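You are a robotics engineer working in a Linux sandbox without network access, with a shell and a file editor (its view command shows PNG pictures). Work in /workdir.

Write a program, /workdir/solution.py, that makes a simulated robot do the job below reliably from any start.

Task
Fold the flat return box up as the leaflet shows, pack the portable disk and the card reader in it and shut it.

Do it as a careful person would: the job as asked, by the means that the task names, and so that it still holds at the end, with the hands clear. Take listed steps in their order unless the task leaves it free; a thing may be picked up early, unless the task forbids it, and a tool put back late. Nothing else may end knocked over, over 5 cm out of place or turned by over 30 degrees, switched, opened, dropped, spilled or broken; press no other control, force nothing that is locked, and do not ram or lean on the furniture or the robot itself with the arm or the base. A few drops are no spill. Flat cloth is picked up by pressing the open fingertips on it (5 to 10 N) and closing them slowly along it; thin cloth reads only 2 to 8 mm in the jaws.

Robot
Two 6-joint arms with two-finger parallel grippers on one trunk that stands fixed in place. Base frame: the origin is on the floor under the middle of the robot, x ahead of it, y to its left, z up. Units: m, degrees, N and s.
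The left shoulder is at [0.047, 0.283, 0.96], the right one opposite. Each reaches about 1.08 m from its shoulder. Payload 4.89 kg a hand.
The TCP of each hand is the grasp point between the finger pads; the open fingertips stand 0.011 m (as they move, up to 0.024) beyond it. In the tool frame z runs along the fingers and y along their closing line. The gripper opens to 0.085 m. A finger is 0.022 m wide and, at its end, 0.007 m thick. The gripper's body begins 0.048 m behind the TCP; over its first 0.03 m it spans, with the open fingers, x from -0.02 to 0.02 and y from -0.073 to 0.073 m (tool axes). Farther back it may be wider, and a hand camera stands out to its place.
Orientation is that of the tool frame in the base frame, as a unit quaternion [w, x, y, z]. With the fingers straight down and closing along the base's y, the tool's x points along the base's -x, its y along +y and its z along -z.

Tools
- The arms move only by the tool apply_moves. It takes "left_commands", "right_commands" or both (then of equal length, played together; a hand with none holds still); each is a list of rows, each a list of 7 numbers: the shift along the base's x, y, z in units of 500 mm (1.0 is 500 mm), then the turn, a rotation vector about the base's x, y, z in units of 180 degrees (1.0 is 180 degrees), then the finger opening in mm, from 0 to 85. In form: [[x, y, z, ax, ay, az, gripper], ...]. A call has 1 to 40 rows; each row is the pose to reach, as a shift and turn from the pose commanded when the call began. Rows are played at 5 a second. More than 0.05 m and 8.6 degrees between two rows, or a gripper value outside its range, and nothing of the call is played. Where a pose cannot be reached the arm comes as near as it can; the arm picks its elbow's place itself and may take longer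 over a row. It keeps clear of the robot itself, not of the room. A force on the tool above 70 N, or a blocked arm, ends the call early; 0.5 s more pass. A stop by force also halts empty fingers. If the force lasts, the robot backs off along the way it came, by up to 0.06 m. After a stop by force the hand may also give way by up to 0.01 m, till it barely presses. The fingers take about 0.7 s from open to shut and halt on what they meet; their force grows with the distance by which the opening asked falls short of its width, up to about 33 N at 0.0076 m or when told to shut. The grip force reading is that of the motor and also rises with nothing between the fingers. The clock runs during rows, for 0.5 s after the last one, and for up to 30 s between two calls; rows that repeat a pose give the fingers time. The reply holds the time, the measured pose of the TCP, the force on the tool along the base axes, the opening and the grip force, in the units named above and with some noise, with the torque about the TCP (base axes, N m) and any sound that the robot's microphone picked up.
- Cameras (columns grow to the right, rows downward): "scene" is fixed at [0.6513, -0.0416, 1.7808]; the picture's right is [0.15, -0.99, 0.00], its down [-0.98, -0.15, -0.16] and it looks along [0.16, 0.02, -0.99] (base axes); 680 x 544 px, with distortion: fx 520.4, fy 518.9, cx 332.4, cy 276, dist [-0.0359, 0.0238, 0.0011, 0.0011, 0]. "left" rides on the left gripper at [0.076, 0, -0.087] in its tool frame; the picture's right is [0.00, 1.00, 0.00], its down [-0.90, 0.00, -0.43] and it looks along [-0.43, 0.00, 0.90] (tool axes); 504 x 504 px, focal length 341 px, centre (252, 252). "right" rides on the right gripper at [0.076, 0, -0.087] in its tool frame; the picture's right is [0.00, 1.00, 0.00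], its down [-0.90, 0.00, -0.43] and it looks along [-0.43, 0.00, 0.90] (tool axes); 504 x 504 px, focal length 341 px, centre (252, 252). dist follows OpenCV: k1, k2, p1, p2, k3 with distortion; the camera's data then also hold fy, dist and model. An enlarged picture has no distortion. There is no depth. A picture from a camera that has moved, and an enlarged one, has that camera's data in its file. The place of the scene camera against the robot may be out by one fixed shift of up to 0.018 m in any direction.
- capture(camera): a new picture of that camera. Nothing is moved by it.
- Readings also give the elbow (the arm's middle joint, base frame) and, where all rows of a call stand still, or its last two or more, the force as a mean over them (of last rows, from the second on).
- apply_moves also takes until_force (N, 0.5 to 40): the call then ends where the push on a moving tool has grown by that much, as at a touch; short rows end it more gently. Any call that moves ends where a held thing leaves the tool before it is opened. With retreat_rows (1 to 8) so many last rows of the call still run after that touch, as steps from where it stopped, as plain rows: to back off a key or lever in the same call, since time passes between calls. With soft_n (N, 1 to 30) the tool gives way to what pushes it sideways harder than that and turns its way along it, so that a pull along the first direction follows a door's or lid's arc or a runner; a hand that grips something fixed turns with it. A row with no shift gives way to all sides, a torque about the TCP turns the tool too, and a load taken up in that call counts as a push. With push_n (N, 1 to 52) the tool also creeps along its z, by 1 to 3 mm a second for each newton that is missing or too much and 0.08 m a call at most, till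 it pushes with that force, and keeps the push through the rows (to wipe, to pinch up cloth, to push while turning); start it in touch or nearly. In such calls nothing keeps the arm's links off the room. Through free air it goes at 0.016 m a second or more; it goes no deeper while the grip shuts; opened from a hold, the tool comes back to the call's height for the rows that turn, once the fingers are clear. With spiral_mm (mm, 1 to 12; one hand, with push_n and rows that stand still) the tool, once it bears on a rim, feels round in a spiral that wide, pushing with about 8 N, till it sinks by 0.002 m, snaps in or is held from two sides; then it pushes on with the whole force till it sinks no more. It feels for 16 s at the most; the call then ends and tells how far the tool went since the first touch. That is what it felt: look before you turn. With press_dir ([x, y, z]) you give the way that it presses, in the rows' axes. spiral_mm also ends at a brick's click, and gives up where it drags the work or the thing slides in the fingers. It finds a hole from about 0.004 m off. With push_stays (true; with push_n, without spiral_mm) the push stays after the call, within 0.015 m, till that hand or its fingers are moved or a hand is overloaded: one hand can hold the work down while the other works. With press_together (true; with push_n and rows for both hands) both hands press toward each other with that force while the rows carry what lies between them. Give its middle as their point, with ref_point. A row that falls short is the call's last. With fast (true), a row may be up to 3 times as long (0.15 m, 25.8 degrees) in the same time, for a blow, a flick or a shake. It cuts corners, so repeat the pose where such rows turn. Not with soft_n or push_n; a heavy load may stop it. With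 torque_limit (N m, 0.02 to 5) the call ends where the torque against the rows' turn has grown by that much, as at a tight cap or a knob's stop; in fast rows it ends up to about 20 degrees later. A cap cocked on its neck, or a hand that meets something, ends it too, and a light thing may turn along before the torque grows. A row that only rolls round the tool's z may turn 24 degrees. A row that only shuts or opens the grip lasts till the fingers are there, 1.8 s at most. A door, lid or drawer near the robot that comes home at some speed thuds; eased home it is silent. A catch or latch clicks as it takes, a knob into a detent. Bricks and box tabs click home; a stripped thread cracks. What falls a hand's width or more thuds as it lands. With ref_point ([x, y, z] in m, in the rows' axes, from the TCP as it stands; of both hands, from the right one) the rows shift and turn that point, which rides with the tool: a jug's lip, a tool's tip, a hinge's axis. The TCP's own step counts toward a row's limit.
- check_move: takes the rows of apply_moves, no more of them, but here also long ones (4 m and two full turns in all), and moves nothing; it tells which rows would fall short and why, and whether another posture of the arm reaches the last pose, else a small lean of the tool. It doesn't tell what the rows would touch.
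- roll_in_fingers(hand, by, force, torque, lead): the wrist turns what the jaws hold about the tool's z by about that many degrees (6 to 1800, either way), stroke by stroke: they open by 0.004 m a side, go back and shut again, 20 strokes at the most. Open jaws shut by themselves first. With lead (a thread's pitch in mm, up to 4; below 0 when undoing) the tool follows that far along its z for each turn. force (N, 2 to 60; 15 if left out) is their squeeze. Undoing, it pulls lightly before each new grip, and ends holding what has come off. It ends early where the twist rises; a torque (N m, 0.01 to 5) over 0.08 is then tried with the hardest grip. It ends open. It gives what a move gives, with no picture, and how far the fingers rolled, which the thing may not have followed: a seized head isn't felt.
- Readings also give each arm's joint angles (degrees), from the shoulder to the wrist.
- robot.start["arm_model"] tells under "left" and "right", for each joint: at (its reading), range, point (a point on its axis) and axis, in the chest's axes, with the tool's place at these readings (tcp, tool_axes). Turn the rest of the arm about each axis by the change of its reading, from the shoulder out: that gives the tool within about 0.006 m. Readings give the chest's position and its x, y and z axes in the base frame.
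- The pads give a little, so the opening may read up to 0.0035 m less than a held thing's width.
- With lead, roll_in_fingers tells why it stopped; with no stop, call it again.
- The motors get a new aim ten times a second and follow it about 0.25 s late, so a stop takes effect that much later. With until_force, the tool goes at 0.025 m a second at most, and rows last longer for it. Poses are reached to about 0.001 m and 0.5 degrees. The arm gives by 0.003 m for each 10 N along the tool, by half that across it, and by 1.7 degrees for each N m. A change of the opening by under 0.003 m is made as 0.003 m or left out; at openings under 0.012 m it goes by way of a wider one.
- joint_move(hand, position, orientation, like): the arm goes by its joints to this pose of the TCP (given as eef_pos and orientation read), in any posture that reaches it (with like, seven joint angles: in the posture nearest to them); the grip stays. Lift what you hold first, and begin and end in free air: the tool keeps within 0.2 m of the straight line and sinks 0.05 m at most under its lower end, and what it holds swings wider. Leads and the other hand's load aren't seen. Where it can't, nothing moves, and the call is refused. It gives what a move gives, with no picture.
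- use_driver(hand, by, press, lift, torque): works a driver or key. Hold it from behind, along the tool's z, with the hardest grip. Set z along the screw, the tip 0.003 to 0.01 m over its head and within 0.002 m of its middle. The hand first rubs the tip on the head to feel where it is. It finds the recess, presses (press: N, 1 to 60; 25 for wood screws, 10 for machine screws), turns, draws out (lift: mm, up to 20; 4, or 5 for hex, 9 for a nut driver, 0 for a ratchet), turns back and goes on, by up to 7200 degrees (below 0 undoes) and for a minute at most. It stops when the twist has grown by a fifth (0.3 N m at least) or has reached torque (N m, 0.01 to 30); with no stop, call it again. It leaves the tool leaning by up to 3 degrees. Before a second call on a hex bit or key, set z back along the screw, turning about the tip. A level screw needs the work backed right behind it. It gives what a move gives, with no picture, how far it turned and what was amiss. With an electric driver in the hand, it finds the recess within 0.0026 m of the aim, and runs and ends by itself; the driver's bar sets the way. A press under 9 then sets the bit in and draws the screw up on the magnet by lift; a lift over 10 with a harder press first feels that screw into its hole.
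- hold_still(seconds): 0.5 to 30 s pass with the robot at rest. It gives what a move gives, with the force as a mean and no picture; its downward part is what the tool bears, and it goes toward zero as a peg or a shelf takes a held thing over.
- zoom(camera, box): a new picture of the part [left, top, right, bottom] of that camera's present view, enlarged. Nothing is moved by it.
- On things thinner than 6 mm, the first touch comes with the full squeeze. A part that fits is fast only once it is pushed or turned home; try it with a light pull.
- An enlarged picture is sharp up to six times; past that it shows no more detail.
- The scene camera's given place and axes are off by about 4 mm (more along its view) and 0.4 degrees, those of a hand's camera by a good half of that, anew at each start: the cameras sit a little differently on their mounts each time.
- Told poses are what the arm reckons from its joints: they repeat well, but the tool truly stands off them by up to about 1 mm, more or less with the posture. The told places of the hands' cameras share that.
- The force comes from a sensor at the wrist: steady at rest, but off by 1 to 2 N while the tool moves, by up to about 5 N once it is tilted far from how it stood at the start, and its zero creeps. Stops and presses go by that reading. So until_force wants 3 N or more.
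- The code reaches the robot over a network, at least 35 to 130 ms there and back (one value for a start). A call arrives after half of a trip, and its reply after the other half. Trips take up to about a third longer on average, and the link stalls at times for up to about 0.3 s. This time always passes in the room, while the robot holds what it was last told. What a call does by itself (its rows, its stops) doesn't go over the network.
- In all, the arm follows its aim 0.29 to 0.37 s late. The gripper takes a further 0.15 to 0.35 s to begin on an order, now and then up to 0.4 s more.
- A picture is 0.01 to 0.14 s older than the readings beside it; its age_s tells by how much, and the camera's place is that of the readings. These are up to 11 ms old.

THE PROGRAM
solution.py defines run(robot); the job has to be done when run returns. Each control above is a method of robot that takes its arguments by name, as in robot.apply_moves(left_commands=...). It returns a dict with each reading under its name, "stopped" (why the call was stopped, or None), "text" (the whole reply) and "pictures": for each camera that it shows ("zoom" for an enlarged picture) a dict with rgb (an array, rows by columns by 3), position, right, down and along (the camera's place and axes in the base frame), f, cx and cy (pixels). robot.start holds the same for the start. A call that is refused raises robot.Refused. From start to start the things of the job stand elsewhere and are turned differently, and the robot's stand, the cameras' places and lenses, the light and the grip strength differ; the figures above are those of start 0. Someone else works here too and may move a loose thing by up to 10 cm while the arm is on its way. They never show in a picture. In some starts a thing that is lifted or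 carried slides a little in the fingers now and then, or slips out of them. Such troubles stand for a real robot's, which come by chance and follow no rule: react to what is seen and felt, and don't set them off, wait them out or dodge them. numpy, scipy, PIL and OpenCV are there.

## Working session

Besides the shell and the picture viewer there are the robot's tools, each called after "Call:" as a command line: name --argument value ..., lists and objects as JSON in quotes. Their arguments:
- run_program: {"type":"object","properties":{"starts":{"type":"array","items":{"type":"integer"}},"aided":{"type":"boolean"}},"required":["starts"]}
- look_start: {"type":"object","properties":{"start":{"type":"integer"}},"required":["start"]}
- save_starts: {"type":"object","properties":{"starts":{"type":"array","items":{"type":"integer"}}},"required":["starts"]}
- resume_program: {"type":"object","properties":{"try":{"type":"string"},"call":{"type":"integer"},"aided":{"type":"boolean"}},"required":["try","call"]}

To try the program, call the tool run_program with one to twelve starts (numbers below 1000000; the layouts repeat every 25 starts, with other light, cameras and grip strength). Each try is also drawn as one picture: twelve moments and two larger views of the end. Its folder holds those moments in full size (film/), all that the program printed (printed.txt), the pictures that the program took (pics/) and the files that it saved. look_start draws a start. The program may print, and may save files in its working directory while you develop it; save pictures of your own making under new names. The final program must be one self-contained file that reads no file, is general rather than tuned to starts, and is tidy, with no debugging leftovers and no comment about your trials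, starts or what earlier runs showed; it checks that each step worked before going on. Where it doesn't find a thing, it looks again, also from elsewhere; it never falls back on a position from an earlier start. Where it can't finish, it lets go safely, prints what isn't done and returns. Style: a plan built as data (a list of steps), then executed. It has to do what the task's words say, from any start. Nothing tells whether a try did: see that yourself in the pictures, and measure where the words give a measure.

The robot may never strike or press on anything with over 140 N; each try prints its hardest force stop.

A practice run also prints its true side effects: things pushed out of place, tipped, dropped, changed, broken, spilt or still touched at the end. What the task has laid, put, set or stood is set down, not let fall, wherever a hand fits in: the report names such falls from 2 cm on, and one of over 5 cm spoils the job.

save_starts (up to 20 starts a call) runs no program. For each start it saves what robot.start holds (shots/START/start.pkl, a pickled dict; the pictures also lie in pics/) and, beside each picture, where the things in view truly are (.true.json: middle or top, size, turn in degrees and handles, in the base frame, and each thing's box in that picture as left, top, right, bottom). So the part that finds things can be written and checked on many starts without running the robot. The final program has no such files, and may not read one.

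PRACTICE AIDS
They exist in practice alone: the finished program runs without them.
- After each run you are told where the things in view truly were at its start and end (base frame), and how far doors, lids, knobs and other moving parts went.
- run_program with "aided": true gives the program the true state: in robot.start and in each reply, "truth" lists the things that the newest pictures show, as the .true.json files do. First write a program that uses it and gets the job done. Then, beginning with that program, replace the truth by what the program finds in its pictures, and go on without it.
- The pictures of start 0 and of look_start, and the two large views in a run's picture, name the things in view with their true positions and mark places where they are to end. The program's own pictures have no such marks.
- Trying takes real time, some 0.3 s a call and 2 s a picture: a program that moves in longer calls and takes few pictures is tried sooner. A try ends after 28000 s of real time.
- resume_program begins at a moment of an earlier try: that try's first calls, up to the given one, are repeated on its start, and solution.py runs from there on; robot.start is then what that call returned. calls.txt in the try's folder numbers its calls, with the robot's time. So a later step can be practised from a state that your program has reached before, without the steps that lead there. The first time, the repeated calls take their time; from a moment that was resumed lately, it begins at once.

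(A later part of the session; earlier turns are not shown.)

```bash
cd /workdir && cat src/e_fold.py
```

```text
# ------------------------------------------------------------------------- finding and placing

def survey(job):
    """Finds the blank and the table's height and edge, and calibrates the cameras on the blank."""
    box = job.box
    box.floor, job.mounts = USUAL_TABLE, {camera: np.zeros(6) for camera in MOUNT_DOUBT}
    for hand in (job.left, job.right):
        job.park(hand)
    score, box.pose = search(job.view('scene'), box, ALL_YAWS)
    for hand, spot in ((job.left, (720, 300)), (job.left, (720, 80)), (job.right, (720, -100))):
        if score < 0.6:
            job.park(hand.other)
            found = search(job.view_from(hand, vec(*spot), 330), box, ALL_YAWS)
            score, box.pose = max((score, box.pose), found, key=lambda found: found[0])
    require(score > 0.45, 'the flat box is not to be seen')

    job.park(job.right)
    views = [job.view_from(job.left, box.at(0, 60, 0))]
    require(fit(views, box, reach=25, floor=20).share > 0.6, 'the flat box is not where it was seen')
    near = box.at(0, 40, 0) - 50 * X
    job.left.travel(Pose(near + 14 * UP, posture(), 0))
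    require(job.left.touch(24), 'the table is not where it was seen')
    touched = job.left.tip

    views = []
    for hand, y, height, roll in ((job.left, 60, 190, 0), (job.left, 130, 130, -90), (job.left, 20, 190, 90),
                                  (job.right, -60, 190, 0), (job.right, -90, 130, 90)):
        if hand is job.right:
            job.make_way(job.left)
        views.append(job.view_from(hand, box.at(0, 60, 0) + (y - 60) * Y, height, roll))
    job.park(job.right)
    views.append(job.view('scene'))
    box.floor = touched[2] - CARD + 0.3
    fit(views[:1], box, reach=12)
    require((np.abs(box.local(touched)[:2]) < (85, 150)).all(), 'the flat box has been moved')
    fit(views, box, reach=25, calibrate=True)
    require(fit(views, box, reach=6, calibrate=True).share > 0.8, 'the views of the flat box disagree')
    job.corner = table_corner(views, job.table)
    for item in job.items.values():
        item.floor = job.table
        score, pose = search(views[-1], item, HALF_YAWS)
        item.pose = pose if score > 0.7 else None


def bring(job, y):
    """Slides the box, by a side that stands, to a place where both arms reach all they need to."""
    box = job.box
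    goal = job.work_pose = vec(np.clip(765, job.corner[0] + 100, job.corner[0] + 140), y, 0)
    for _ in range(4):
        job.make_way(job.right)
        job.look(job.left, (0, 60))
        if job.in_place(12):
            return
        # The long end swings past the robot, where nothing stands, and keeps off the items.
        yaw = wrap(box.pose[2])
        yaw += 360 * (yaw < -90)
        x = job.corner[0] + 90 if abs(yaw) > 20 else goal[0]
        via = vec(x, y + 45 * (1 - np.cos(np.radians(yaw))), yaw)
        way = [vec(*box.pose[:2], yaw)]
        for stop in (via, vec(x, y, 0), goal):
            change = np.abs(stop - way[-1])
            way += list(between(way[-1], stop, int(max(*change[:2] / 15, change[2] / 4)) + 1))

        def grips(sx, roll):
            return [Pose(vec(*pose[:2], job.table) + turn(UP, pose[2]) @ (91.5 * sx, 0, 22.5),
                         posture(roll=pose[2] + roll), 0) for pose in way]

        def reached(hand, poses):
            joints, count = hand.arm.solve(poses[0]), 0
            while joints is not None and count < len(poses):
                joints = hand.arm.solve(poses[count], joints)
                count += joints is not None
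            return count

        standing = [sx for sx, side in SIDES.items() if box.angles[side] > 45 and box.angles['lid'] < 70]
        require(standing, 'no side stands to move the box by')
        count, hand, poses = max(((reached(hand, grips(sx, roll)), hand, grips(sx, roll))
                                  for hand in (job.left, job.right) for sx in standing for roll in (90, -90)),
                                 key=lambda option: option[0])
        require(count > 1, 'the box is out of reach')
        job.make_way(hand.other)
        hand.travel(poses[0]._replace(grip=44))
        hand.set_jaws(0, rest=3)
        if 1 < hand.gap < 6:
            hand.go(*poses[1:count], rest=1, carrying=True)
            box.pose = way[count - 1]
        hand.set_jaws(36)
    raise Trouble('the box did not come to the work place')


# ------------------------------------------------------------------------------------- folding

SIDES = {-1: 'left side', 1: 'right side'}
SIDE_TOP, EAR_TOP = 180, 188
# A point of a crease, the way out along the flat panel and the panel's width there.
Crease = namedtuple('Crease', 'hinge out width')
# How a flat panel is creased: the finger's roll and load, how far it is bent, where it must stay.
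Fold = namedtuple('Fold', 'part crease hold roll load top least')

ON_FRONT = Hold('left', (0, -100), posture(90, 45, 0), (0, -150))
FROM_BACK = Hold('left', (0, 45), posture(90, 35, 0), (0, -110))
FROM_FRONT = Hold('right', (-15, -35), posture(-100, 40, -100), (0, 110))
BETWEEN_EARS = Hold('right', (0, -40), posture(-90, 35, 0), (0, 110))
ON_LID = Hold('right', (0, 160), posture(-100, 40, -100), (0, 260))
IN_TRAY = Hold('right', (0, 15), posture(-100, 30, -100), (0, 150))
ON_RIDGE = Hold('right', (0, -65.3), posture(-90, 45, -90), (0, 90), RIM)

INNER_WALL = Fold('inner wall', Crease(vec(0, -133, CARD / 2), -Y, 55.2), ON_FRONT, 90, 15, 100, 28)
FLAP = Fold('flap', Crease(vec(0, 272.5, CARD / 2), Y, 46.5), ON_LID, -90, 16, 130, 50)
NEAR_WING = Fold('left wing', Crease(vec(-87, 222, CARD / 2), -X, 45.6), ON_LID, 0, 16, 170, 80)
FAR_WING = Fold('right wing', Crease(vec(87, 222, CARD / 2), X, 45.6), ON_LID._replace(eye=(110, 260)), 0, 16, 170, 80)


def pry(job, hand, crease, axes, load):
    """Raises a flat panel a little: the fingertip presses on its cut edge and lifts it by friction."""
    hinge, out, width = crease
    outward = job.box.axes @ out
    place = (hinge + out * (width + 15)) * (1, 1, 0)
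    hand.travel(job.pose(place + 4 * UP, axes))
    # There is nothing to touch where the panel overhangs the table.
    place[2] = 0.4 + (job.box.local(hand.tip)[2] if hand.touch(10) else 0)
    hand.go(job.pose(place, axes), rest=2)
    unloaded, advance, push = hand.force, 5.5, 0
    while push < load - 1.2 and (place - hinge) @ out - advance > width - 2:
        place = place - out * advance
        hand.go(job.pose(place, axes), step=2, rest=2)
        push = (hand.force - unloaded) @ outward
        advance = 2.5 if push < 1.5 else (load - push) / 2.6
    give = max(push, 0) / 2.8

    def arc(angle):
        cos, sin, _ = heading(angle)
        return place + (width - give) * (sin * UP - (1 - cos) * out)

    hand.go(*(job.pose(arc(angle), axes) for angle in between(0, 38, 12)), rest=1)
    clear = (hinge + out * (width + 15)) * (1, 1, 0)
    hand.go(*(job.pose(point, axes) for point in (arc(38) + out * (give + 2) - 3 * UP, clear + 10 * UP,
                                                  clear + 2 * UP)), step=10)


def sweep(job, hand, crease, axes, top):
    """Pushes a panel that has been pried up over to the angle `top`, and lets it spring back."""
    hinge, out, width = crease

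    def on_face(radius, angle):
        cos, sin, _ = heading(angle)
        return hinge + out * (radius * cos + 1.5 * sin + 11) + UP * (radius * sin - 1.5 * cos)

    def at_edge(angle):
        point = on_face(width, angle) - 11 * UP - out * np.interp(angle, (30, 60), (2.5, 0))
        return vec(*point[:2], max(point[2], 1.5))

    way = [at_edge(angle) for angle in np.linspace(14, 90, 16)]
    way += [on_face(width - 11, angle) for angle in between(90, top, int((top - 90) / 7) + 1)]
    hand.go(*(job.pose(point, axes) for point in way), step=10, rest=2)
    way = [on_face(width - 11, angle) for angle in np.arange(top - 12, 75, -12)]
    hand.go(*(job.pose(point, axes) for point in way + [way[-1] + 8 * out + 30 * UP]), step=20)


def fold_up(job, fold):
    """Creases a panel that lies on the table, so that it stays up."""
    axes = posture(roll=fold.roll)
    hand, _ = job.pin(fold.hold)
    job.loose.add(fold.part)
    pry(job, hand, fold.crease, axes, fold.load)
    sweep(job, hand, fold.crease, axes, fold.top)
    job.box.angles[fold.part] = fold.top / 2 + 2
    views = job.view_box(hand, fold.hold.eye)
    least, _ = job.measure(views, fold.part)
    job.match_box(views)
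    require(least > 15 and job.box.angles[fold.part] > fold.least, f'the {fold.part} did not stay up')


def side_options(job, sx):
    """Ways to share the raising of a side between the hands, each with its merit."""
    for holder, sy, roll in product((job.right, job.left), (-1, 1), (0, 180)):
        worker, crease = holder.other.arm, Crease(vec(91.5 * sx, -25 * sy, CARD / 2), sx * X, 53.5)
        working = [worker.solve(job.pose(crease.hinge + crease.out * out + up * UP, posture(roll=roll)))
                   for out, up in ((72, 0), (-35, 15), (72, 110))]
        if any(joints is None for joints in working):
            continue
        eye = vec(55 * sx, -110 * sy) + 55 * job.box.axes[0, :2]
        for y, spin in product((35, 62), (-50, -35, -22, -10, 10, 22, 35, 50)):
            hold = Hold(holder.name, (-15 * sx, y * sy), posture(90 * sy + spin, 40, 90 * sy + spin), eye)
            held = holder.arm.solve(job.pose((*hold.spot, 10), hold.axes))
            if held is not None:
                room = min(room_between(holder.arm.balls(held), worker.balls(joints)) for joints in working)
                merit = min(room, 25) + min(held[2], working[0][2], 40) / 4 - abs(spin) / 5 - y / 10
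                yield merit, Fold(SIDES[sx], crease, hold, roll, 13, SIDE_TOP, 62)


def raise_side(job, which):
    """Folds up the side that is nearest the robot, or the one that still lies flat."""
    if which == 'near':
        sx = min(SIDES, key=lambda sx: job.box.at(100 * sx, 0, 0)[0])
    else:
        sx = min(SIDES, key=lambda sx: job.box.angles[SIDES[sx]])
    options = list(side_options(job, sx))
    require(options, 'the side is out of reach')
    fold_up(job, max(options, key=lambda option: option[0])[1])


def fold_ears(job, end):
    """Turns the two ears at one end of the sides inward."""
    box = job.box
    hold, sy = (FROM_BACK, -1) if end == 'front' else (FROM_FRONT, 1)
    hand, _ = job.pin(hold)
    ears = {sx: side.replace('side', f'{end} ear') for sx, side in SIDES.items()}
    for sx, ear in ears.items():
        tilt = 0 if hand is job.left else 25 if sx > 0 else 8
        axes, height = posture(-135, tilt), 22 + 0.3 * tilt
        hinge = vec(sx * (91.5 + (height + 12) * heading(min(box.angles[SIDES[sx]], 86))[0]), 73.2 * sy, height)

        def at(angle):
            cos, sin, _ = heading(angle)
            along, across = vec(-sx * sin, sy * cos, 0), vec(sx * cos, sy * sin, 0)
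            return job.pose(hinge + 44 * along + across * (1.5 + bulge(axes, -across)), axes)

        hand.travel(at(-55), 100, rest=0)
        hand.go(*map(at, between(-55, EAR_TOP, 20)), *[at(EAR_TOP)] * 2, *map(at, np.arange(140, 65, -15)))
        box.angles[ear] = 81
    views = job.look(hand, hold.eye)
    for ear in ears.values():
        require(job.measure(views, ear, -40, 100)[1] > 60, f'the {ear} did not stay in')


def set_sides_upright(job):
    """Turning the ears leaves the sides leaning out; a push brings them back."""
    hand, _ = job.pin(BETWEEN_EARS)
    for sx, side in SIDES.items():
        hand.travel(job.pose((135 * sx, 45, 38), posture()), 100, rest=0)
        hand.go(*(job.pose((x * sx, 45, 38), posture()) for x in (103, 103, 103, 125)), step=8)
        job.box.angles[side] += 7
    job.look(hand, BETWEEN_EARS.eye)
    require(all(job.box.angles[side] > 70 for side in SIDES.values()), 'the sides lean out')


# ------------------------------------------------------------------------------- the front wall

# The angles of the front wall, of the ridge and of the inner wall to the front wall; how far along
# the inner wall the leading finger bears; the opening; the hand's tilt.  Opening and tilt are such
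# that the trailing finger backs the front wall from half way up.
ROLLING = np.array([(0, 9, 102, 20, 0, 25), (25, 9, 100, 18, 0, 25), (50, 9, 97, 18, 0, 30),
                    (54, 9, 97, 18, 42, 30), (60, 9, 97, 19, 42, 52), (72, 9, 97, 20, 42, 55),
                    (88, 9, 97, 24, 42, 49), (88, 12, 120, 34, 38, 27), (88, 20, 140, 38, 32, 18),
                    (90, 40, 160, 40, 22, 6), (90, 80, 180, 42, 12, 0)], float)


def rolling_pose(job, wall, ridge, inner, radius, grip, tilt):
    angle = wall + inner
    axes = turn(X, tilt) @ posture(180, np.interp(angle, (130, 170), (0, 15)))
    face = slope(270 - angle)
    point = (vec(0, -76.5, CARD / 2) + 53.2 * slope(180 - wall) + 6.6 * slope(180 - wall - ridge)
             + radius * slope(180 - angle) + face * (CARD / 2 - (FINGER @ axes.T @ face).min()))
    return job.pose(point + axes @ (0, -grip / 2, shortening(grip)), axes, grip)


def lock_front(job):
    """Raises the front wall, rolls the inner wall over the ears and presses its tabs home."""
    box, left = job.box, job.left
    right, _ = job.pin(FROM_BACK)
    states = ROLLING.copy()
    if 'front wall' in job.loose:
        states[:, 0] = states[:, 0].clip(45)
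    job.loose.add('front wall')
    box.angles.update({'front wall': 45, 'inner wall': 70})
    first = rolling_pose(job, *states[0])
    right.travel(moved(first, box.axes @ (0, -60, -9)), rest=0)
    right.go(first, step=8, rest=1)
    for start, end in zip(states, states[1:]):
        count = int(np.abs(end - start)[[0, 2, 4, 5]].sum() / 6) + 1
        right.go(*(rolling_pose(job, *state) for state in between(start, end, count)), step=10, rest=1)
    pinch = job.pose((0, -73.2, box.local(right.aim.tip)[2]), posture(180, 15))
    right.go(pinch, rest=4)
    require(7.5 < right.gap < 11.5, 'the double wall is not between the fingers')
    box.angles.update({'front wall': 90, 'ridge': 88, 'inner wall': 92})

    right.set_jaws(12, rest=3)
    axes = posture(45, 25, -45)
    left.go(left.rise(90), job.pose((45, -20, 90), axes), job.pose((45, -74, 66), axes), rest=1)
    left.press(35)
    for _ in range(3):
        if job.clicks < 2:
            right.set_jaws(0, rest=4)
            right.set_jaws(12, rest=4)
    require(job.clicks >= 2, 'the tabs did not click home')
    right.set_jaws(30)
    left.go(left.rise(100), job.pose((45, 60, 150), axes))
    for side in SIDES.values():
        box.angles.update({side: 89, side.replace('side', 'front ear'): 90})
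    job.loose.clear()


# -------------------------------------------------------------------------------------- the lid

# The lid's angle, how far along it the upper finger bears, and the hand's tilt.
TUCKING = [(57, 127, 10), (61, 124, 14), (63, 118, 17), (66, 108, 17), (71, 105, 19), (75, 107, 20),
           (78, 107, 20), (84, 107, 5), (90.3, 107, -6)]
SPRUNG_BACK = {'back wall': 47, 'lid': 36, 'flap': 60}


def on_lid(wall, lid, along, off=0):
    """A point so far along the lid and so far outside it, for these angles of the two creases."""
    return vec(0, 76.5, CARD / 2) + 52.9 * slope(wall) + along * slope(wall + lid) + off * slope(wall + lid - 90)


def on_flap(wall, lid, flap, along, off=0):
    return on_lid(wall, lid, 143.1) + along * slope(wall + lid + flap) + off * slope(wall + lid + flap - 90)


def lift_lid(job):
    """Creases the back wall by lifting the lid at its flap; a slight pull keeps the lid straight."""
    box = job.box
    hand, _ = job.pin(IN_TRAY)
    flap = np.clip(box.angles['flap'], 55, 75)

    def pinch(wall, bend, pull, grip=0, along=20):
        return job.pose(on_flap(wall, 0, bend, along) + pull * slope(wall), posture(90, 90 - wall - bend), grip)

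    start = box.angles['back wall']
    hand.travel(pinch(start, flap, 0, 40, 90), rest=0)
    hand.go(pinch(start, flap, 0, 40), step=20, rest=1)
    hand.set_jaws(0, rest=4)
    require(1.5 < hand.gap < 5, 'the flap is not between the fingers')
    job.loose |= {'back wall', 'lid'}
    states = [(start, flap, 0), (start + 5, flap, 3), (55, 60, 3), (82, 48, 3), (55, 60, 2), (36, flap, 0)]
    hand.go(*(pinch(*state) for before, after in zip(states, states[1:]) for state in between(before, after, 8)),
            rest=1, carrying=True)
    hand.set_jaws(50, rest=3)
    hand.go(pinch(36, flap, 0, 50, 90))
    hand.headroom = 230
    box.angles.update({'back wall': 32, 'lid': 3})
    views = job.view_box(hand, IN_TRAY.eye)
    job.measure(views, 'back wall', 0, 90)
    job.match_box(views)
    require(box.angles['back wall'] > 18, 'the lid did not stay raised')


def shut(job):
    """Pushes the lid over from behind, tucks its flap in behind the front wall and presses it down."""
    box, right, grip = job.box, job.right, 40
    left, _ = job.pin(ON_RIDGE)

    def by_its_end(wall):
        return job.pose(on_lid(wall, 0, 143.1, 1.5) - 25 * slope(70) - 11 * slope(160), posture(90, 20, -90))

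    def on_its_face(wall, lid, along, tilt):
        axes = posture(90, tilt, -90)
        return job.pose(touching(on_lid(wall, lid, along, 1.5), slope(wall + lid - 90), axes), axes)

    def astride(lid, along, tilt):
        """One finger bears on the lid, so far along it, and the other on the flap."""
        axes = turn(X, tilt) @ posture()
        return job.pose(on_lid(90, lid, along, 1.5) + axes @ (0, -grip / 2, shortening(grip)), axes, grip)

    def via(axes, *points):
        return [job.pose((0, *point), axes) for point in points]

    left.travel(*via(posture(90, 20, -90), (335, 45)), rest=0)
    left.go(*map(by_its_end, np.linspace(15, 70, 14)), step=15)
    left.go(*(on_its_face(*state) for state in between((72, 0, 118, 20), (90, 0, 70, 35), 8)),
            *(on_its_face(*state) for state in between((90, 0, 70, 35), (90, 58, 55, 40), 14)), step=15, rest=2)
    box.angles.update(SPRUNG_BACK)

    right.ease_off(22)
    right.go(*via(ON_RIDGE.axes, (-115, 75), (-115, 135)), raised(astride(*TUCKING[0]), 25), step=20)
    right.go(astride(*TUCKING[0]), astride(*TUCKING[1]), step=8, rest=1)
    behind = posture(90, 40, -90)
    left.go(*via(behind, (36, 106), (110, 100), (110, 50)),
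            job.pose(touching(vec(0, 78.5, 48), Y, behind), behind), step=20, rest=1)
    states = [state for start, end in zip(TUCKING[1:], TUCKING[2:]) for state in between(start, end, 3)]
    require(not right.go(*(astride(*state) for state in states[:-3]), step=3, until_force=16), 'the flap did not go in')
    right.go(*(astride(*state) for state in states[-3:]), step=2, rest=3, until_force=25)
    right.go(raised(right.aim, 30), step=6)
    left.go(*via(behind, (110, 55), (120, 110)), step=20)
    job.make_way(left)

    box.angles.update({'back wall': 89, 'lid': 91, 'flap': 89})
    views = job.view_box(right, (0, -110))
    if not (job.match_box(views) and job.measure(views, 'lid', 0, 96)[0] > 82 and box.angles['back wall'] > 80):
        box.angles.update(SPRUNG_BACK)
        raise Trouble('the lid did not stay down')
```

```bash
cd /workdir && cat src/g_pack.py src/z_plan.py
```

```text
# ------------------------------------------------------------------------------------- packing

TRAY = vec(93, 79)
CARRY_HEIGHT = 72.0
LONG_TILT = 55.0
SURE, LIKELY = 0.58, 0.48
LOOKOUTS = [(760, -120), (930, -120), (780, -260), (930, -280), (950, 80)]
Grasp = namedtuple('Grasp', 'tilt flip pose')


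def in_tray(job, item):
    return item.pose is not None and keeps_off(job.box, TRAY, item.at(0, 0, 0)) < 0


def seen(job, item, view):
    """Finds an item in a view from nearby, on the table or in the tray."""
    score, item.pose = search(view, item, HALF_YAWS)
    if score > SURE and (in_tray(job, item) or fit([view], item, reach=6).share > 0.6):
        return True
    item.pose = None
    return False


def found_near(job, item, spot):
    """Looks at a spot, and again from right above the item if that shows off to one side."""
    for _ in range(3):
        if not seen(job, item, job.view_down(spot)):
            return False
        if np.linalg.norm((item.pose - spot)[:2]) < 40:
            break
        spot = item.pose
    return True


def found(job, item):
    """Looks where the item was last seen, then from the ceiling, and then all over the table."""
    job.make_way(job.left)
    if item.pose is not None and found_near(job, item, item.pose):
        return True
    for spot in [None, job.box.pose] + LOOKOUTS:
        if spot is None:
            job.park(job.right)
            job.park(job.left)
        score, pose = search(job.view('scene') if spot is None else job.view_down(vec(*spot)), item, HALF_YAWS)
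        if score > LIKELY and found_near(job, item, pose):
            return True
    return False


def locate(job, item):
    require(found(job, item), f'the {item.name} is not to be seen')


def clear_of_others(job, item, points, gap):
    return all(keeps_off(other, other.half, points) > gap for other in job.items.values()
               if other is not item and other.pose is not None and other.place is None)


def gripping(item, foot, toward, tilt, flip):
    """The hand across an item whose foot is at this point, leaning along the item's length."""
    axes = posture(toward, tilt, toward + flip)
    cos, sin, _ = heading(tilt)
    reach = (8.5 - 11 * sin) / cos + shortening(item.width)
    return Pose(foot + 10 * UP + reach * axes[:, 2], axes, item.width + 22)


def laying(job, item, x, tilt, flip):
    """The hand holding an item lengthwise on the floor of the tray."""
    return gripping(item, job.box.at(x, 3, CARD), job.box.pose[2] - 90, tilt, flip)._replace(grip=0)


def find_grasp(job, item, shift=0):
    """The most upright grasp that the arm reaches and that leaves the fingers room, if there is one."""
    foot = item.at(0, 0, 0) + shift
    for (tilt, flip), end in product(((15, 0), (15, 180), (25, 0), (25, 180), (35, 0)), (0, 180)):
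        pose = gripping(item, foot, item.pose[2] + end, tilt, flip)
        fingers, knuckles = (
            pose.tip + np.array(list(product((-13, 0, 13), (-side, side), [-up]))) @ pose.axes.T
            for side, up in ((pose.grip / 2 + 12, 12), (pose.grip / 2 + 33, 55)))
        if (clear_of_others(job, item, fingers, 2) and keeps_off(job.box, TRAY, knuckles) > 2
                and reaches(job.right, pose, raised(pose, 90), laying(job, item, 22, tilt, flip))):
            return Grasp(tilt, flip, pose)
    return None


def reaches(hand, *poses):
    """Whether the arm gets to these poses with its elbow still bent."""
    return all(joints is not None and joints[2] > 15 for joints in map(hand.arm.solve, poses))


def out_of_the_way(job, item, shift=0, margin=0):
    """Whether an item keeps off the strip of table on which the box is worked."""
    points = item.outline(shift)
    return ((points[:, 1] < -12 - margin) | (points[:, 0] > job.work_pose[0] + 135 + margin)).all()


def homeward(job, item):
    return bearing(job.right.arm.points[0] - item.at(0, 0, 0))


def has_room(job, item, pose):
    """Whether the fingers, in this pose, keep off the box and the other item."""
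    side = pose.grip / 2 + 12
    fingers = pose.tip + np.array(list(product((-13, 13), (-side, side), [0]))) @ pose.axes.T
    return clear_of_others(job, item, fingers, 2) and keeps_off(job.box, TRAY, fingers) > 22


def come_down(job, item, pose):
    """Lowers the fingers beside an item."""
    job.make_way(job.left)
    job.right.travel(raised(pose, 22), 90, rest=0)
    require(not job.right.touch(22, 6), f'the {item.name} is not where it was seen')


def free_shifts(job, item, good):
    """The lengths and headings of the ways along which an item can slide to a good place."""
    square = product(range(30, 200, 20), item.pose[2] + np.arange(0, 360, 90))
    aslant = product(range(50, 260, 20), homeward(job, item) + vec(0, -25, 25, -50, 50, 90))
    for length, toward in [*square, *aslant]:
        shift = length * heading(toward)
        swept = np.vstack([item.outline(part * shift) for part in between(0, 1, 6)])
        if ((item.outline(shift)[:, :2].min(0) > job.corner + 8).all() and clear_of_others(job, item, swept, 6)
                and keeps_off(job.box, TRAY, swept) > 4 and good(shift)):
            yield length, toward


def push(job, item, length, toward):
    """Pushes an item from behind with two fingertips; tells whether the arm could get there."""
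    hand, middle, way, grip = job.right, item.at(0, 0, 0), heading(toward), 24
    depth = ((middle - item.outline()) @ way).max()
    for tilt, flip in ((0, 0), (0, 180), (25, 0), (25, 180), (38, 0), (48, 0), (56, 0)):
        axes = posture(toward, tilt, toward + flip)
        cos, sin, _ = heading(tilt)
        height = 4.5 + 11 * sin - shortening(grip) * cos
        touch = middle + height * UP - way * (depth + (11 + (item.thickness - height) * sin) / cos)
        start, stop = (Pose(touch + way * by, axes, grip) for by in (-9, length))
        if has_room(job, item, start) and reaches(hand, raised(start, 90), start, stop):
            come_down(job, item, start)
            hand.go(stop, step=10, rest=1)
            hand.go(moved(stop, -6 * way))
            item.pose = item.pose + length * way
            return True
    return False


def drag(job, item, length, toward):
    """Takes an item by its near end and drags it; tells whether the arm could get there."""
    hand, shift = job.right, length * heading(toward)
    near = homeward(job, item) + wrap(item.pose[2] - homeward(job, item), 180)
    for skew, depth in product((0, -10, 10, -20, 20, -30, 30, -40, 40), (36, 28, 20, 14)):
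        foot = item.at(0, 0, 0) + (item.half[0] - depth) * heading(near)
        start = gripping(item, foot, near + skew, LONG_TILT, 0)._replace(grip=85)
        if has_room(job, item, start) and reaches(hand, raised(start, 90), start, moved(start, shift)):
            come_down(job, item, start)
            hand.set_jaws(0, rest=4)
            if hand.holds:
                hand.go(moved(hand.aim, shift), step=15, rest=1)
                item.pose = item.pose + shift
            hand.set_jaws(85, rest=4)
            return True
    return False


def swivel(job, item):
    """Turns an item that lies crosswise to the arm, by a push on its far end."""
    hand, home = job.right, homeward(job, item)
    far = home + wrap(item.pose[2] - home, 180) + 180
    outward = heading(far + 90 * np.sign(wrap(home + 180 - far)))
    touch = item.at(0, 0, 11) + (item.half[0] - 10) * heading(far) - item.half[1] * outward
    for length, skew in product((30, 20), (-15, 15, -25, 25)):
        axes = posture(home + skew, LONG_TILT, home + skew)
        start, stop = (Pose(touch + (by - bulge(axes, outward)) * outward, axes, 0) for by in (-8, length))
        if (has_room(job, item, start) and has_room(job, item, moved(stop, item.width * outward))
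                and reaches(hand, raised(start, 90), start, stop)):
            come_down(job, item, start)
            hand.go(stop, step=8, rest=1)
            hand.go(start)
            return True
    return False


def slide(job, item, good):
    """Moves an item along the table toward a good place, in the simplest way that the arm has."""
    shifts = []
    for shift in free_shifts(job, item, good):
        if push(job, item, *shift):
            return
        shifts.append(shift)
    require(shifts and (any(drag(job, item, *shift) for shift in shifts[:8]) or swivel(job, item)),
            f'the {item.name} cannot be moved to a better place')


def clear_work_place(job):
    """Pushes away any item that lies where the box's front is to be worked."""
    for item in job.items.values():
        for _ in range(3):
            if item.pose is None or out_of_the_way(job, item, margin=4):
                break
            locate(job, item)
            if out_of_the_way(job, item):
                break
            slide(job, item, lambda shift: out_of_the_way(job, item, shift, 12) and find_grasp(job, item, shift))
            locate(job, item)
        else:
            raise Trouble(f'the {item.name} is in the way')


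def take(job, item):
    """Grips an item on the table; one that can't be gripped where it lies is pushed first."""
    hand = job.right
    for _ in range(7):
        grasp = find_grasp(job, item)
        if grasp is None:
            slide(job, item, lambda shift: find_grasp(job, item, shift) and find_grasp(job, item, 0.75 * shift))
        else:
            hand.travel(raised(grasp.pose, 40), 90)
            expected = item.pose
            if fit([job.view('right')], item, reach=8).share > 0.6 and (np.abs(item.pose - expected) < 5).all():
                hand.go(raised(grasp.pose, 18))
                if not hand.touch(18, 6):
                    hand.set_jaws(0, rest=4)
                    require(abs(hand.gap + 1.5 - item.width) < 4, f'the {item.name} is not between the fingers')
                    return grasp
        locate(job, item)
    raise Trouble(f'the {item.name} could not be gripped')


def set_down(job, item, grasp, x):
    """Carries the item into the tray and lets go once it rests; else it is put back."""
    hand, goal = job.right, laying(job, item, x, grasp.tilt, grasp.flip)
    try:
        above = raised(goal, CARRY_HEIGHT - CARD)
        hand.go(raised(hand.aim, CARRY_HEIGHT), moved(above, job.box.axes @ (0, -140, 0)), above,
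                step=25, rest=1, carrying=True)
        require(hand.holds, f'the {item.name} slipped out')
        hand.touch(CARRY_HEIGHT + 1, 6, carrying=True)
        require(hand.tip[2] - goal.tip[2] < 26, f'the {item.name} does not go into the box')
    except Trouble:
        hand.set_jaws(0, rest=3)
        if hand.holds:
            hand.travel(raised(grasp.pose, 20)._replace(grip=0), CARRY_HEIGHT + 10)
            hand.touch(24, 6)
        raise
    hand.set_jaws(item.width + 9, rest=4)
    hand.go(moved(hand.aim, -80 * hand.aim.axes[:, 2]), step=25)


def look_in_tray(job, item):
    """Measures the tray anew, and the place of an item in it."""
    view = job.view_down(job.box.pose)
    if not job.match_box([view]):
        job.look(job.right, (0, -40))
        view = job.view_down(job.box.pose)
    item.place = None
    require(seen(job, item, view) and in_tray(job, item), f'the {item.name} is not in the box')
    item.place = job.box.local(item.outline())


def hemmed_in(job, item):
    """Whether an item lies outside the box but too near it to be gripped."""
    return (not in_tray(job, item) and keeps_off(job.box, TRAY, item.outline()) < 50
            and find_grasp(job, item) is None)


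def at_front_wall(job, item):
    return in_tray(job, item) and job.box.local(item.outline())[:, 1].min() < -62


def draw_in(job, item):
    """Draws an item that lies at the front wall, or on it, to the middle of the tray."""
    hand, (x, y, _) = job.right, job.box.local(item.at(0, 0, 0))
    height, grip = (np.interp(y, (-70, -25), ends) for ends in ((48, 5), (85, item.width + 16)))
    hand.travel(job.pose((x, -45, 85), posture(roll=-90), grip), 110)
    hand.touch(85 - height, 6)
    hand.set_jaws(0, rest=4)
    if hand.holds:
        hand.go(moved(hand.aim, job.box.axes @ (0, 3 - y, 0)), step=6, rest=1)
        hand.touch(height, 10)
    hand.set_jaws(item.width + 9, rest=4)
    hand.go(raised(hand.aim, 80), step=25)


def pack(job, name):
    """Lays an item in the tray, lengthwise and beside whatever is there already."""
    item = job.items[name]
    if not found(job, item) or hemmed_in(job, item):
        bring(job, PACKING_Y + 90)
        locate(job, item)
    if not in_tray(job, item):
        taken = [other.place[:, 0].mean() for other in job.items.values()
                 if other is not item and other.place is not None]
        set_down(job, item, take(job, item), -24 * np.sign(taken[0]) if taken else 22)
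    elif at_front_wall(job, item):
        draw_in(job, item)
    if job.work_pose[1] != PACKING_Y:
        bring(job, PACKING_Y)
        job.make_way(job.left)
    look_in_tray(job, item)
    require(not at_front_wall(job, item), f'the {name} leaves no room for the flap')


def push_aside(job, name):
    """Moves an item toward a side of the tray, so that the fingers have room beside it."""
    item, hand, axes = job.items[name], job.right, posture(-90, 15, -90)
    job.make_way(job.left)
    for _ in range(3):
        if item.place is not None:
            x, y, _ = item.place.T
            sx = 1 if x.mean() > 0 else -1
            near, far = (sx * x).min(), (sx * x).max()
            shift = min(21 - near, 76 - far)
            if shift < 6:
                return
            start, stop = (job.pose((sx * (near - 11 + by), y.mean(), 9), axes) for by in (-8, shift))
            hand.travel(raised(start, 20), 90, rest=0)
            if not hand.touch(20, 6):
                hand.go(stop, step=5, rest=1)
                hand.go(stop._replace(tip=(stop.tip + start.tip) / 2))
        look_in_tray(job, item)
    raise Trouble(f'the {name} does not move aside')


# ------------------------------------------------------------------------------------- the plan

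Step = namedtuple('Step', 'name action arguments', defaults=[()])
PLAN = [
    Step('find the flat box', survey),
    Step('fold up the near side', raise_side, ['near']),
    Step('bring the box within reach', bring, [FOLDING_Y]),
    Step('fold up the other side', raise_side, ['other']),
    Step('turn the back ears in', fold_ears, ['back']),
    Step('turn the front ears in', fold_ears, ['front']),
    Step('set the sides upright', set_sides_upright),
    Step('clear the work place', clear_work_place),
    Step('crease the inner wall', fold_up, [INNER_WALL]),
    Step('lock the front wall', lock_front),
    Step('bring the lid within reach', bring, [PACKING_Y]),
    Step('crease the flap', fold_up, [FLAP]),
    Step('crease the near wing', fold_up, [NEAR_WING]),
    Step('crease the far wing', fold_up, [FAR_WING]),
    Step('raise the lid', lift_lid),
    Step('pack the portable disk', pack, ['portable disk']),
    Step('make room beside the disk', push_aside, ['portable disk']),
    Step('pack the card reader', pack, ['card reader']),
    Step('shut the box', shut),
]
TRIES = 3


def run(robot):
    job = Job(robot)
    for done, step in enumerate(PLAN):
        for tried in range(TRIES):
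            try:
                if tried and job.work_pose is not None:
                    bring(job, job.work_pose[1])
                step.action(job, *step.arguments)
                break
            except (Trouble, robot.Refused) as trouble:
                print(f'Could not {step.name}: {trouble}.')
                job.back_off()
        else:
            print('Not done:', '; '.join(left.name for left in PLAN[done:]) + '.')
            return
    job.back_off()
    print('Done.')
```

```bash
cd /workdir && cat lg.py build.py x1.py && python3 lg.py 056_start50 | cut -c1-220 | tail -60
```

```text
"""lg.py RUN [step lo] [step hi] [v]: prints the step lines, or all lines of some steps"""
import sys,glob,re
for d in sorted(glob.glob(f'runs/{sys.argv[1]}*')):
    try: L=open(d+'/log.txt').read().split('\n')
    except Exception: print(d,'no log'); continue
    print('==',d[5:])
    if len(sys.argv)==2:
        steps=[l for l in L if re.match(r'\d+ ',l)]
        for l in L:
            if 'FAILED' in l or 'stopped' in l and 'left the tool' not in l or 'NO MATCH' in l or 'thud' in l or 'None err' in l or l==steps[-1]: print(l[:190])
        continue
    lo,hi=int(sys.argv[2]),int(sys.argv[3]); buf=[]
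    for l in L:
        m=re.match(r'(\d+) ',l); buf.append(l)
        if m:
            if lo<=int(m[1])<=hi: print('\n'.join(b.strip()[:170] for b in buf if ('v' in sys.argv or not b.startswith('        (')) and 'wall ' not in b[:11]))
            buf=[]
"""build.py [final] [from=RUN:STEP] [last=N] [loud=0] [stop=0] [extra=file]"""
import sys,glob,pickle,base64
o=dict(a.split('=') if '=' in a else (a,1) for a in sys.argv[1:])
src=''.join(open(f).read() for f in sorted(glob.glob('src/*.py')))
if 'final' not in o:
    import json
    STARTS={}
    for n in range(25):
        t=[t for f in glob.glob(f'shots/{n}/pics/*.true.json') for t in json.load(open(f))['things'] if t['name']=='flat return box'][0]
        STARTS[n]=[1000*t['centre'][0],1000*t['centre'][1],t['yaw']]
    state=model=''; first=call=0
    if 'from' in o:
        r,first=o['from'].split(':'); first=int(first); d=glob.glob(f'runs/{r}*')[0]
        call,st=pickle.load(open(d+'/states.pkl','rb'))[first]
        state=base64.b64encode(st).decode(); model=base64.b64encode(open(d+'/model.pkl','rb').read()).decode()
        print('resume',d,'call',call)
    src+=f"\nSTATE={state!r}\nMODEL={model!r}\nCALL0={call}\nFIRST={int(o.get('first',first))}\nLAST={o.get('last')}\nLOUD={o.get('loud',1)}\nSTOP={o.get('stop',1)}\nKEEP={o.get('keep',1)}\nEXTRA=None\nVAR={{}}\nTRACE={{}}\nSPLIT=99\nONLY={eval('['+o.get('only','')+']')}\nSTARTS={STARTS}\n"+open('dev.py').read()
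    if 'extra' in o: src+=open(o['extra']).read()
compile(src,'solution.py','exec'); open('solution.py','w').write(src)
DROPS=[]; FLUB=[]
_rows=Hand.rows
def rows(h,stops,step):
    r=_rows(h,stops,step); f=sys._getframe(3).f_code.co_name
    if f=='set_down' and step==25 and len(stops)==3 and DROPS:
        y=DROPS.pop(0)
        if y is not None:
            j=h.job; fine=_rows(h,stops,3); ys=[j.box.local(p.tip)[1] for p in fine]; k=next(i for i,v in enumerate(ys) if v>y)
            p=fine[k]; r=[q for q in r if j.box.local(q.tip)[1]<y]+[p]*2+[p._replace(grip=85)]*5+[raised(p,40)._replace(grip=85)]*2
            LOG(f'   DROP at {j.box.local(p.tip)}')
    return r
Hand.rows=rows
_rp=rolling_pose
def rolling_pose(job,wall,ridge,inner,*a):
    if FLUB and (wall>=FLUB[0] and inner>=FLUB[1]):
        FLUB.clear(); job.right.go(raised(job.right.aim,60)); raise Trouble('flub')
    return _rp(job,wall,ridge,inner,*a)
VAR={4:{},0:{'DROPS':[-50,None,-90],'FLUB':[61,0]},21:{},19:{'DROPS':[-90,None,-45]},22:{'DROPS':[-35,-20],'FLUB':[89,141]},17:{'DROPS':[-110,None,-62]},14:{'DROPS':[-64,-15]},2:{'DROPS':[-15,-110]}}

SHOVE={}; JUMP={}
_found=found
def found(job,item):
    if item.name in SHOVE and job.work_pose[1]<200:
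        R=SHOVE.pop(item.name); _found(job,item); h=job.right; home=homeward(job,item); way=-heading(home)
        mid=item.at(0,0,0); length=R-np.linalg.norm((mid-h.arm.points[0])[:2]); depth=((mid-item.outline())@way).max()
        ax=posture(home+15,50,home+15); p=mid+11*UP-way*(depth+18)
        h.travel(Pose(p,ax,30),90); h.go(Pose(p+way*(length+10),ax,30),step=10,rest=1); h.go(Pose(p,ax,30)); LOG(f'   SHOVE {length:.0f}')
    return _found(job,item)
_pin=Job.pin
def pin(job,hold):
    k=len([l for l in LINES if l[:1].isdigit() and 'FAILED' not in l])
    if k in JUMP: job.box.pose=job.box.pose+JUMP.pop(k); LOG('   JUMP')
    return _pin(job,hold)
Job.pin=pin
VAR={4:{'SHOVE':{'card reader':1060},'DROPS':[-50]},0:{'DROPS':[-60,-62],'FLUB':[61,0]},16:{'SHOVE':{'card reader':1050}},23:{'SHOVE':{'card reader':1070},'DROPS':[-40]},
 18:{'SHOVE':{'portable disk':1070},'FLUB':[89,141]},3:{'JUMP':{1:(-60,70,0)},'DROPS':[-110,None,-75]},5:{'JUMP':{3:(50,-70,0)},'DROPS':[-72]},6:{'JUMP':{11:(30,-80,0)},'DROPS':[-25,-100]}}
VAR={4:{'SHOVE':{'card reader':1065},'DROPS':[-55]},0:{'DROPS':[-62,-60],'FLUB':[61,0]},16:{'SHOVE':{'card reader':1050}},23:{'SHOVE':{'card reader':1050},'DROPS':[-82]},
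 5:{'DROPS':[-72,-80]},6:{'JUMP':{11:(30,-80,0)},'DROPS':[-48,-100]}}
== 056_start50
9 lock the front wall FAILED [126] Trouble('flub') line [1030, 1030, 1673]
15 pack the portable disk FAILED [237] Trouble('the portable disk slipped out') line [1434, 1377, 22]
   [244] seen portable disk None err  
15 pack the portable disk FAILED [259] Trouble('the right hand did not get to its place') line [1440, 1392, 682]
```

```bash
cd /workdir && tail -50 runs/056_start50*/log.txt | cut -c1-260; ls runs/056_start50*; tail -15 runs/056_start50*/printed.txt | cut -c1-200; cat dev.py
```

```text
        (216) travel l [  0.1 148.9 190.2] F [ 0.6 -0.7  0.3] gap 0.0
   [217] match l f 66 lw 87 rw 90 [765.9 122.    0. ] err [ 0.  -0.6  0.2] | fw 90 iw 92 lbe 88 lfe 90 llw 87 ls 90 rbe 88 rfe 90 rs 89 wt 87
        (218) travel l [ -0.1 309.2  83.8] F [-0.1  0.4  0.9] gap 40.0
        (219) lift_lid l [  0.7 281.1  19.9] F [0.  0.9 0.7] gap 40.0
        (220) set_jaws l [  0.2 281.7  19.8] F [-0.1  2.2  0.6] gap 2.8
        (222) lift_lid l [  0.5 230.8 139.9] F [ 1.  -5.8 -4. ] gap 2.8
        (223) set_jaws l [  0.7 231.1 140.1] F [ 0.6 -2.  -1.1] gap 49.9
        (224) lift_lid l [ -0.1 216.5 204.2] F [ 0.6 -0.3 -0.4] gap 49.9
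        (225) travel l [ -0.4 149.9 230.1] F [ 0.1 -0.6 -0.4] gap 0.0
      back wall 10..26
   [226] match l bw 23 f 63 lw 87 lid 3 rw 87 [766.4 123.5  -0.2] err [-0.2 -0.1  0.1] | bw 26 fw 90 iw 92 lbe 88 lfe 90 ls 90 lf 63 rbe 88 rfe 90 rs 89 wt 87
14 raise the lid [226] 554s room 45 err [-0.2 -0.1  0.1] | bw 26 fw 90 iw 92 lbe 88 lfe 90 ls 90 lf 63 rbe 88 rfe 90 rs 89 wt 87
      wall 922 pics 50 moves 844 cpu 27
        (227) travel l [-86.9 299.2 230.6] F [ 0.9 -0.5 -0.1] gap 0.0
        (228) ease_off r [-2.  13.2 35.6] F [1.8 0.4 1.7] gap 0.0
        (229) travel r [ -64.3 -316.1  150.2] F [ 0.4 -0.1  1.6] gap 0.0
   [230] seen portable disk [ 734.1 -142.1  -48.3] err [-0.9 -0.1 -0.3] 
        (231) travel r [ -32.8 -263.3   40.5] F [0.6 0.6 0.8] gap 74.3
        (233) take r [ -32.9 -263.4   19. ] F [1.1 0.2 0.4] gap 74.3
        (234) touch r [ -32.7 -263.5    1.2] F [0.8 0.1 0.7] gap 74.3
        (235) set_jaws r [ -32.7 -263.6    1.2] F [1.  0.1 1. ] gap 52.0
   DROP at [ 22.  -60.2  73.3]
        (236) set_down r [ 22.2 -60.2 113.7] F [ 0.2 -0.   0.7] gap 85.1
        (237) set_jaws r [ 22.2 -60.1 113.6] F [0.8 0.2 0.2] gap 0.0
15 pack the portable disk FAILED [237] Trouble('the portable disk slipped out') line [1434, 1377, 22]
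        (238) travel l [-208.5  376.2  230.5] F [ 1.1 -0.3  0. ] gap 0.0
        (239) travel r [-205.8 -384.4  229.9] F [0.2 0.5 0.4] gap 0.0
        (240) travel l [ -0.7  59.9 230. ] F [ 0.7 -0.8  0.2] gap 0.0
   [241] match l bw 24 f 60 lw 88 lid 3 rw 89 [766.7 123.6   0.1] err [0.1 0.  0.4] | bw 26 fw 90 iw 92 lbe 88 llw 87 ls 90 lf 63 rbe 88 rlw 88 rs 89 wt 87
        (242) travel l [-86.1 300.5 229.4] F [ 0.2 -0.4  0.1] gap 0.0
        (243) travel r [ -66.6 -314.3  150.6] F [0.9 0.4 1.4] gap 0.0
   [244] seen portable disk None err  
        (245) travel r [-207.2 -382.9  229.9] F [-0.1  0.1  0.1] gap 0.0
        (246) travel l [-206.   377.2  230.6] F [0.4 0.2 0.1] gap 0.0
        (248) travel r [-35.  -49.6 149.2] F [1.  0.2 2. ] gap 0.0
        (250) travel r [   0.  -114.3  150.5] F [ 0.7 -0.6  1.6] gap 0.0
   [251] seen portable disk [798.  70.   0.] err [  9.   2. -90.] in box [ 31.2 -53.7   0. ]
        (252) travel r [ 31.  -45.5  85.2] F [-0.2  0.2  0. ] gap 78.9
        (253) touch r [ 31.4 -44.9  32.5] F [-0.6  0.2  0.1] gap 78.9
        (254) set_jaws r [ 31.3 -44.8  32.6] F [-0.4  0.4  0.5] gap 52.0
        (255) draw_in r [31.  11.3 32.3] F [ 0.5 -0.4  0.9] gap 52.0
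        (256) touch r [31.2 11.4 32.3] F [0.3 0.3 1.3] gap 52.0 touch
        (257) set_jaws r [31.2 11.4 32.3] F [0.2 0.1 0.7] gap 61.2
        (258) draw_in r [29.5  9.5 61.7] F [-0.4  0.1  0.6] gap 61.2
        (259) travel r [28.   9.5 83.7] F [-0.1  0.1  0.8] gap 61.2
15 pack the portable disk FAILED [259] Trouble('the right hand did not get to its place') line [1440, 1392, 682]
        (260) set_jaws r [28.   9.5 83.9] F [-0.2 -0.   0.7] gap 77.3
        (261) travel r [ 26.6   7.5 108.1] F [-0.2 -0.1  0.8] gap 77.3
        (262) travel r [ 25.2   7.  128.8] F [-0.2  0.5  0. ] gap 0.0
        (263) travel r [ 23.6   5.4 139.6] F [0.2 0.8 0.8] gap 0.0
calls.txt
film
film.png
log.txt
model.pkl
pics
pics.pkl
printed.txt
solution.py
states.pkl
Could not lock the front wall: flub.
Could not pack the portable disk: the portable disk slipped out.
Could not pack the portable disk: the right hand did not get to its place.
While backing off: the right hand did not get to its place.
Could not pack the portable disk: the right hand did not get to its place.
While backing off: the right hand did not get to its place.
Not done: pack the portable disk; make room beside the disk; pack the card reader; shut the box.

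# ======== dev only
import sys, pickle, json, time, base64, traceback
from PIL import Image
np.set_printoptions(precision=1,suppress=True,linewidth=200)
PIV={'back wall':(0,76.5),'front wall':(0,-76.5),'left side':(-91.5,0),'right side':(91.5,0),'':(0,0)}
FLAT={'lid':(0,129.4),'lid flap':(0,272.5),'left lid wing':(-87,201.3),'right lid wing':(87,201.3)}
class Spy:
    def __init__(s,r): s.r=r; s.n=CALL0; s.T={}; s.A={}; s.start=r.start; s.Refused=r.Refused; s.pics=[]; s.fresh={}
    def __getattr__(s,k):
        f=getattr(s.r,k)
        def g(**kw):
            t0=time.time(); r=f(**kw); s.n+=1; WALL[k=='apply_moves']+=time.time()-t0
            if k in('capture','zoom'):
                s.fresh={}
                if 'truth' in r:
                    tr=r['truth']
                    for t in (tr['things'] if isinstance(tr,dict) else tr): s.fresh[t['name'].replace('flat return box','').strip()]=t
                    s.T.update(s.fresh)
                s.pics.append((s.n,kw.get('camera'),list(r['pictures'].values())[0],s.fresh,s.state()))
            if r.get('stopped') and 'as much as was asked' not in r['stopped']: LOG(f'   [{s.n}] stopped: '+r['stopped'][:110])
            if r.get('heard'): LOG(f'   [{s.n}] heard {r["heard"]}')
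            return r
        return g
    def state(s):
        j=s.job
        return pickle.dumps({**{k:v for k,v in j.__dict__.items() if k not in('robot','reading','left','right','box','items')},
          'box':(j.box.pose,j.box.floor,j.box.angles),'items':{k:(i.pose,i.floor) for k,i in j.items.items()},'places':{k:i.place for k,i in j.items.items()},
          'hands':{h.name:(tuple(h.aim),h.pressing,h.headroom) for h in (j.left,j.right)}})
LINES=[]; WALL=[0,0]; T00=time.time()
def LOG(t,loud=True):
    LINES.append(t)
    if loud and LOUD: print(t)
def truepose(T):
    A=[];B=[]
    flat=all(k in T and abs(T[k]['now'])<1 for k in('back wall','lid'))
    for k,v in {**PIV,**(FLAT if flat else {})}.items():
        if k in T: A.append(v); B.append((T[k].get('pivot') or T[k].get('centre'))[:2])
    if len(A)<3: return None
    A=np.array(A); B=1000*np.array(B); a=A-A.mean(0); b=B-B.mean(0)
    yaw=np.degrees(np.arctan2((a[:,0]*b[:,1]-a[:,1]*b[:,0]).sum(),(a*b).sum()))
    return vec(*(B.mean(0)-turn(UP,yaw)[:2,:2]@A.mean(0)),yaw)
def short(k): return ''.join(w[0] for w in k.split())+('' if len(k)>3 else 'id')
def angles(T): return ' '.join(f"{short(k)} {t['now']:.0f}" for k,t in sorted(T.items()) if abs(t.get('now',0))>1.5)
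def report(job,tag):
    spy=job.robot; tp=truepose(spy.fresh)
    e='' if tp is None or job.box.pose is None else f'err {wrap(job.box.pose-tp)}'
    LOG(f'   [{spy.n}] {tag} {job.box.pose} {e} | {angles(spy.fresh)}',False)
    return e
_match=Job.match_box
def match_box(job,views,*a,**k):
    r=_match(job,views,*a,**k); report(job,('match ' if r else 'NO MATCH ')+views[0].camera[0]+' '+' '.join(f'{short(h)} {job.box.angles[h]:.0f}' for h in sorted(job.loose))); return r
Job.match_box=match_box
_measure=Job.measure
def measure(job,views,hinge,*a,**k):
    r=_measure(job,views,hinge,*a,**k); LOG(f'      {hinge} {r[0]:.0f}..{r[1]:.0f}',False); return r
Job.measure=measure
_seen=seen
def seen(job,item,view):
    r=_seen(job,item,view); t=job.robot.fresh.get(item.name); e=''
    if t and r: e=np.r_[item.pose[:2]-1000*np.array(t['centre'][:2]),wrap(item.pose[2]-t['yaw'],180)]
    LOG(f'   [{job.robot.n}] seen {item.name} {item.pose} err {e} '+(f'in box {job.box.local(item.at(0,0,0))}' if r and in_tray(job,item) else ''),False); return r
_go=Hand.go; TRACING=[0]
def peek(j):
    T={}; n=len(j.robot.pics)
    for c in ('scene','left','right'): j.robot.capture(camera=c); T.update(j.robot.fresh)
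    del j.robot.pics[n:]
    tp=truepose(T); LOG('            T '+' '.join(f"{short(k)} {t['now']:.0f}" for k,t in sorted(T.items()) if 'now' in t and short(k) in TRACING[0])+('' if tp is None else f' moved {wrap(tp-j.box.pose)}'),False)
def go(h,*a,**k):
    j=h.job
    if TRACING[0] and len(a)>SPLIT and 'until_force' not in k:
        for i in range(0,len(a),SPLIT): r=go(h,*a[i:i+SPLIT],**{**k,'rest':max(1,k.get('rest',0))})
        return r
    r=_go(h,*a,**k)
    if j.box.pose is not None: LOG(f'        ({j.robot.n}) {sys._getframe(1).f_code.co_name} {h.name[0]} {j.box.local(h.tip)} F {j.box.axes.T@h.force} gap {h.gap:.1f}'+(' touch' if r else ''),False)
    if TRACING[0]: peek(j)
    return r
Hand.go=go
_room=room_between; ROOM=[1e3]
_apart=Hand.keep_apart
def keep_apart(h,rows):
    global room_between
    def rb(a,b): r=_room(a,b); ROOM[0]=min(ROOM[0],r); return r
    room_between=rb
    try: _apart(h,rows)
    finally: room_between=_room
Hand.keep_apart=keep_apart
_run=run; _init=Job.__init__
def run(robot):
    global STATE,CALL0
    steps=range(len(PLAN))[FIRST:LAST]
    if robot.start['clock']<1:
        STATE=''; CALL0=0; steps=range(len(PLAN))[:LAST]
    elif ONLY: steps=ONLY
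    if STATE:
        model=robot.start.get('arm_model') or pickle.loads(base64.b64decode(MODEL))
        robot.start={**robot.hold_still(seconds=0.5),'arm_model':model}
    spy=Spy(robot); spy.n+=bool(STATE)
    def init(job,r):
        _init(job,r); spy.job=job
        pickle.dump(robot.start['arm_model'],open('model.pkl','wb'))
        if STATE:
            st=pickle.loads(base64.b64decode(STATE))
            job.box.pose,job.box.floor,job.box.angles=st.pop('box')
            for k,v in st.pop('items').items(): job.items[k].pose,job.items[k].floor=v
            for k,v in st.pop('places',{}).items(): job.items[k].place=v
            for k,(aim,p,hr) in st.pop('hands').items(): h=getattr(job,k); h.aim=Pose(*aim); h.pressing=p; h.headroom=hr
            job.__dict__.update(st)
    Job.__init__=init
    states={}
    def wrapstep(i,st):
        def act(job,*a):
            TRACING[0]=TRACE.get(i); ROOM[0]=1e3; states.setdefault(i,(spy.n,spy.state()))
            try: st.action(job,*a)
            except Exception as e:
                LOG(f'{i} {st.name} FAILED [{spy.n}] {e!r} line {[f.lineno for f in traceback.extract_tb(e.__traceback__)[1:4]]}')
                if STOP: raise SystemExit
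                raise
            if i==0:
                me=min(STARTS,key=lambda n:np.abs(wrap(job.box.pose-STARTS[n])).sum())
                globals().update(VAR.get(me,{})); LOG(f'layout {me} {VAR.get(me,"")}',False)
            states[i+1]=(spy.n,spy.state())
            tp=truepose(spy.fresh); e='' if tp is None else f'err {wrap(job.box.pose-tp)}'
            LOG(f'{i} {st.name[-16:]} [{spy.n}] {job.reading["clock"]:.0f}s room {ROOM[0]:.0f} {e} | {angles(spy.fresh)}')
            LOG(f'      wall {time.time()-T00:.0f} pics {WALL[0]:.0f} moves {WALL[1]:.0f} cpu {time.process_time():.0f}',False)
        return st._replace(action=act)
    PLAN[:]=[wrapstep(i,PLAN[i]) for i in steps]
    try:
        _run(spy)
        if EXTRA: EXTRA(spy.job)
    except SystemExit: pass
    finally:
        open('log.txt','w').write('\n'.join(LINES)+'\n'); pickle.dump(states,open('states.pkl','wb'))
        if KEEP: pickle.dump([(n,c,{**p,'rgb':cv2.imencode('.png',p['rgb'])[1]},t,s) for n,c,p,t,s in spy.pics],open('pics.pkl','wb'))
```

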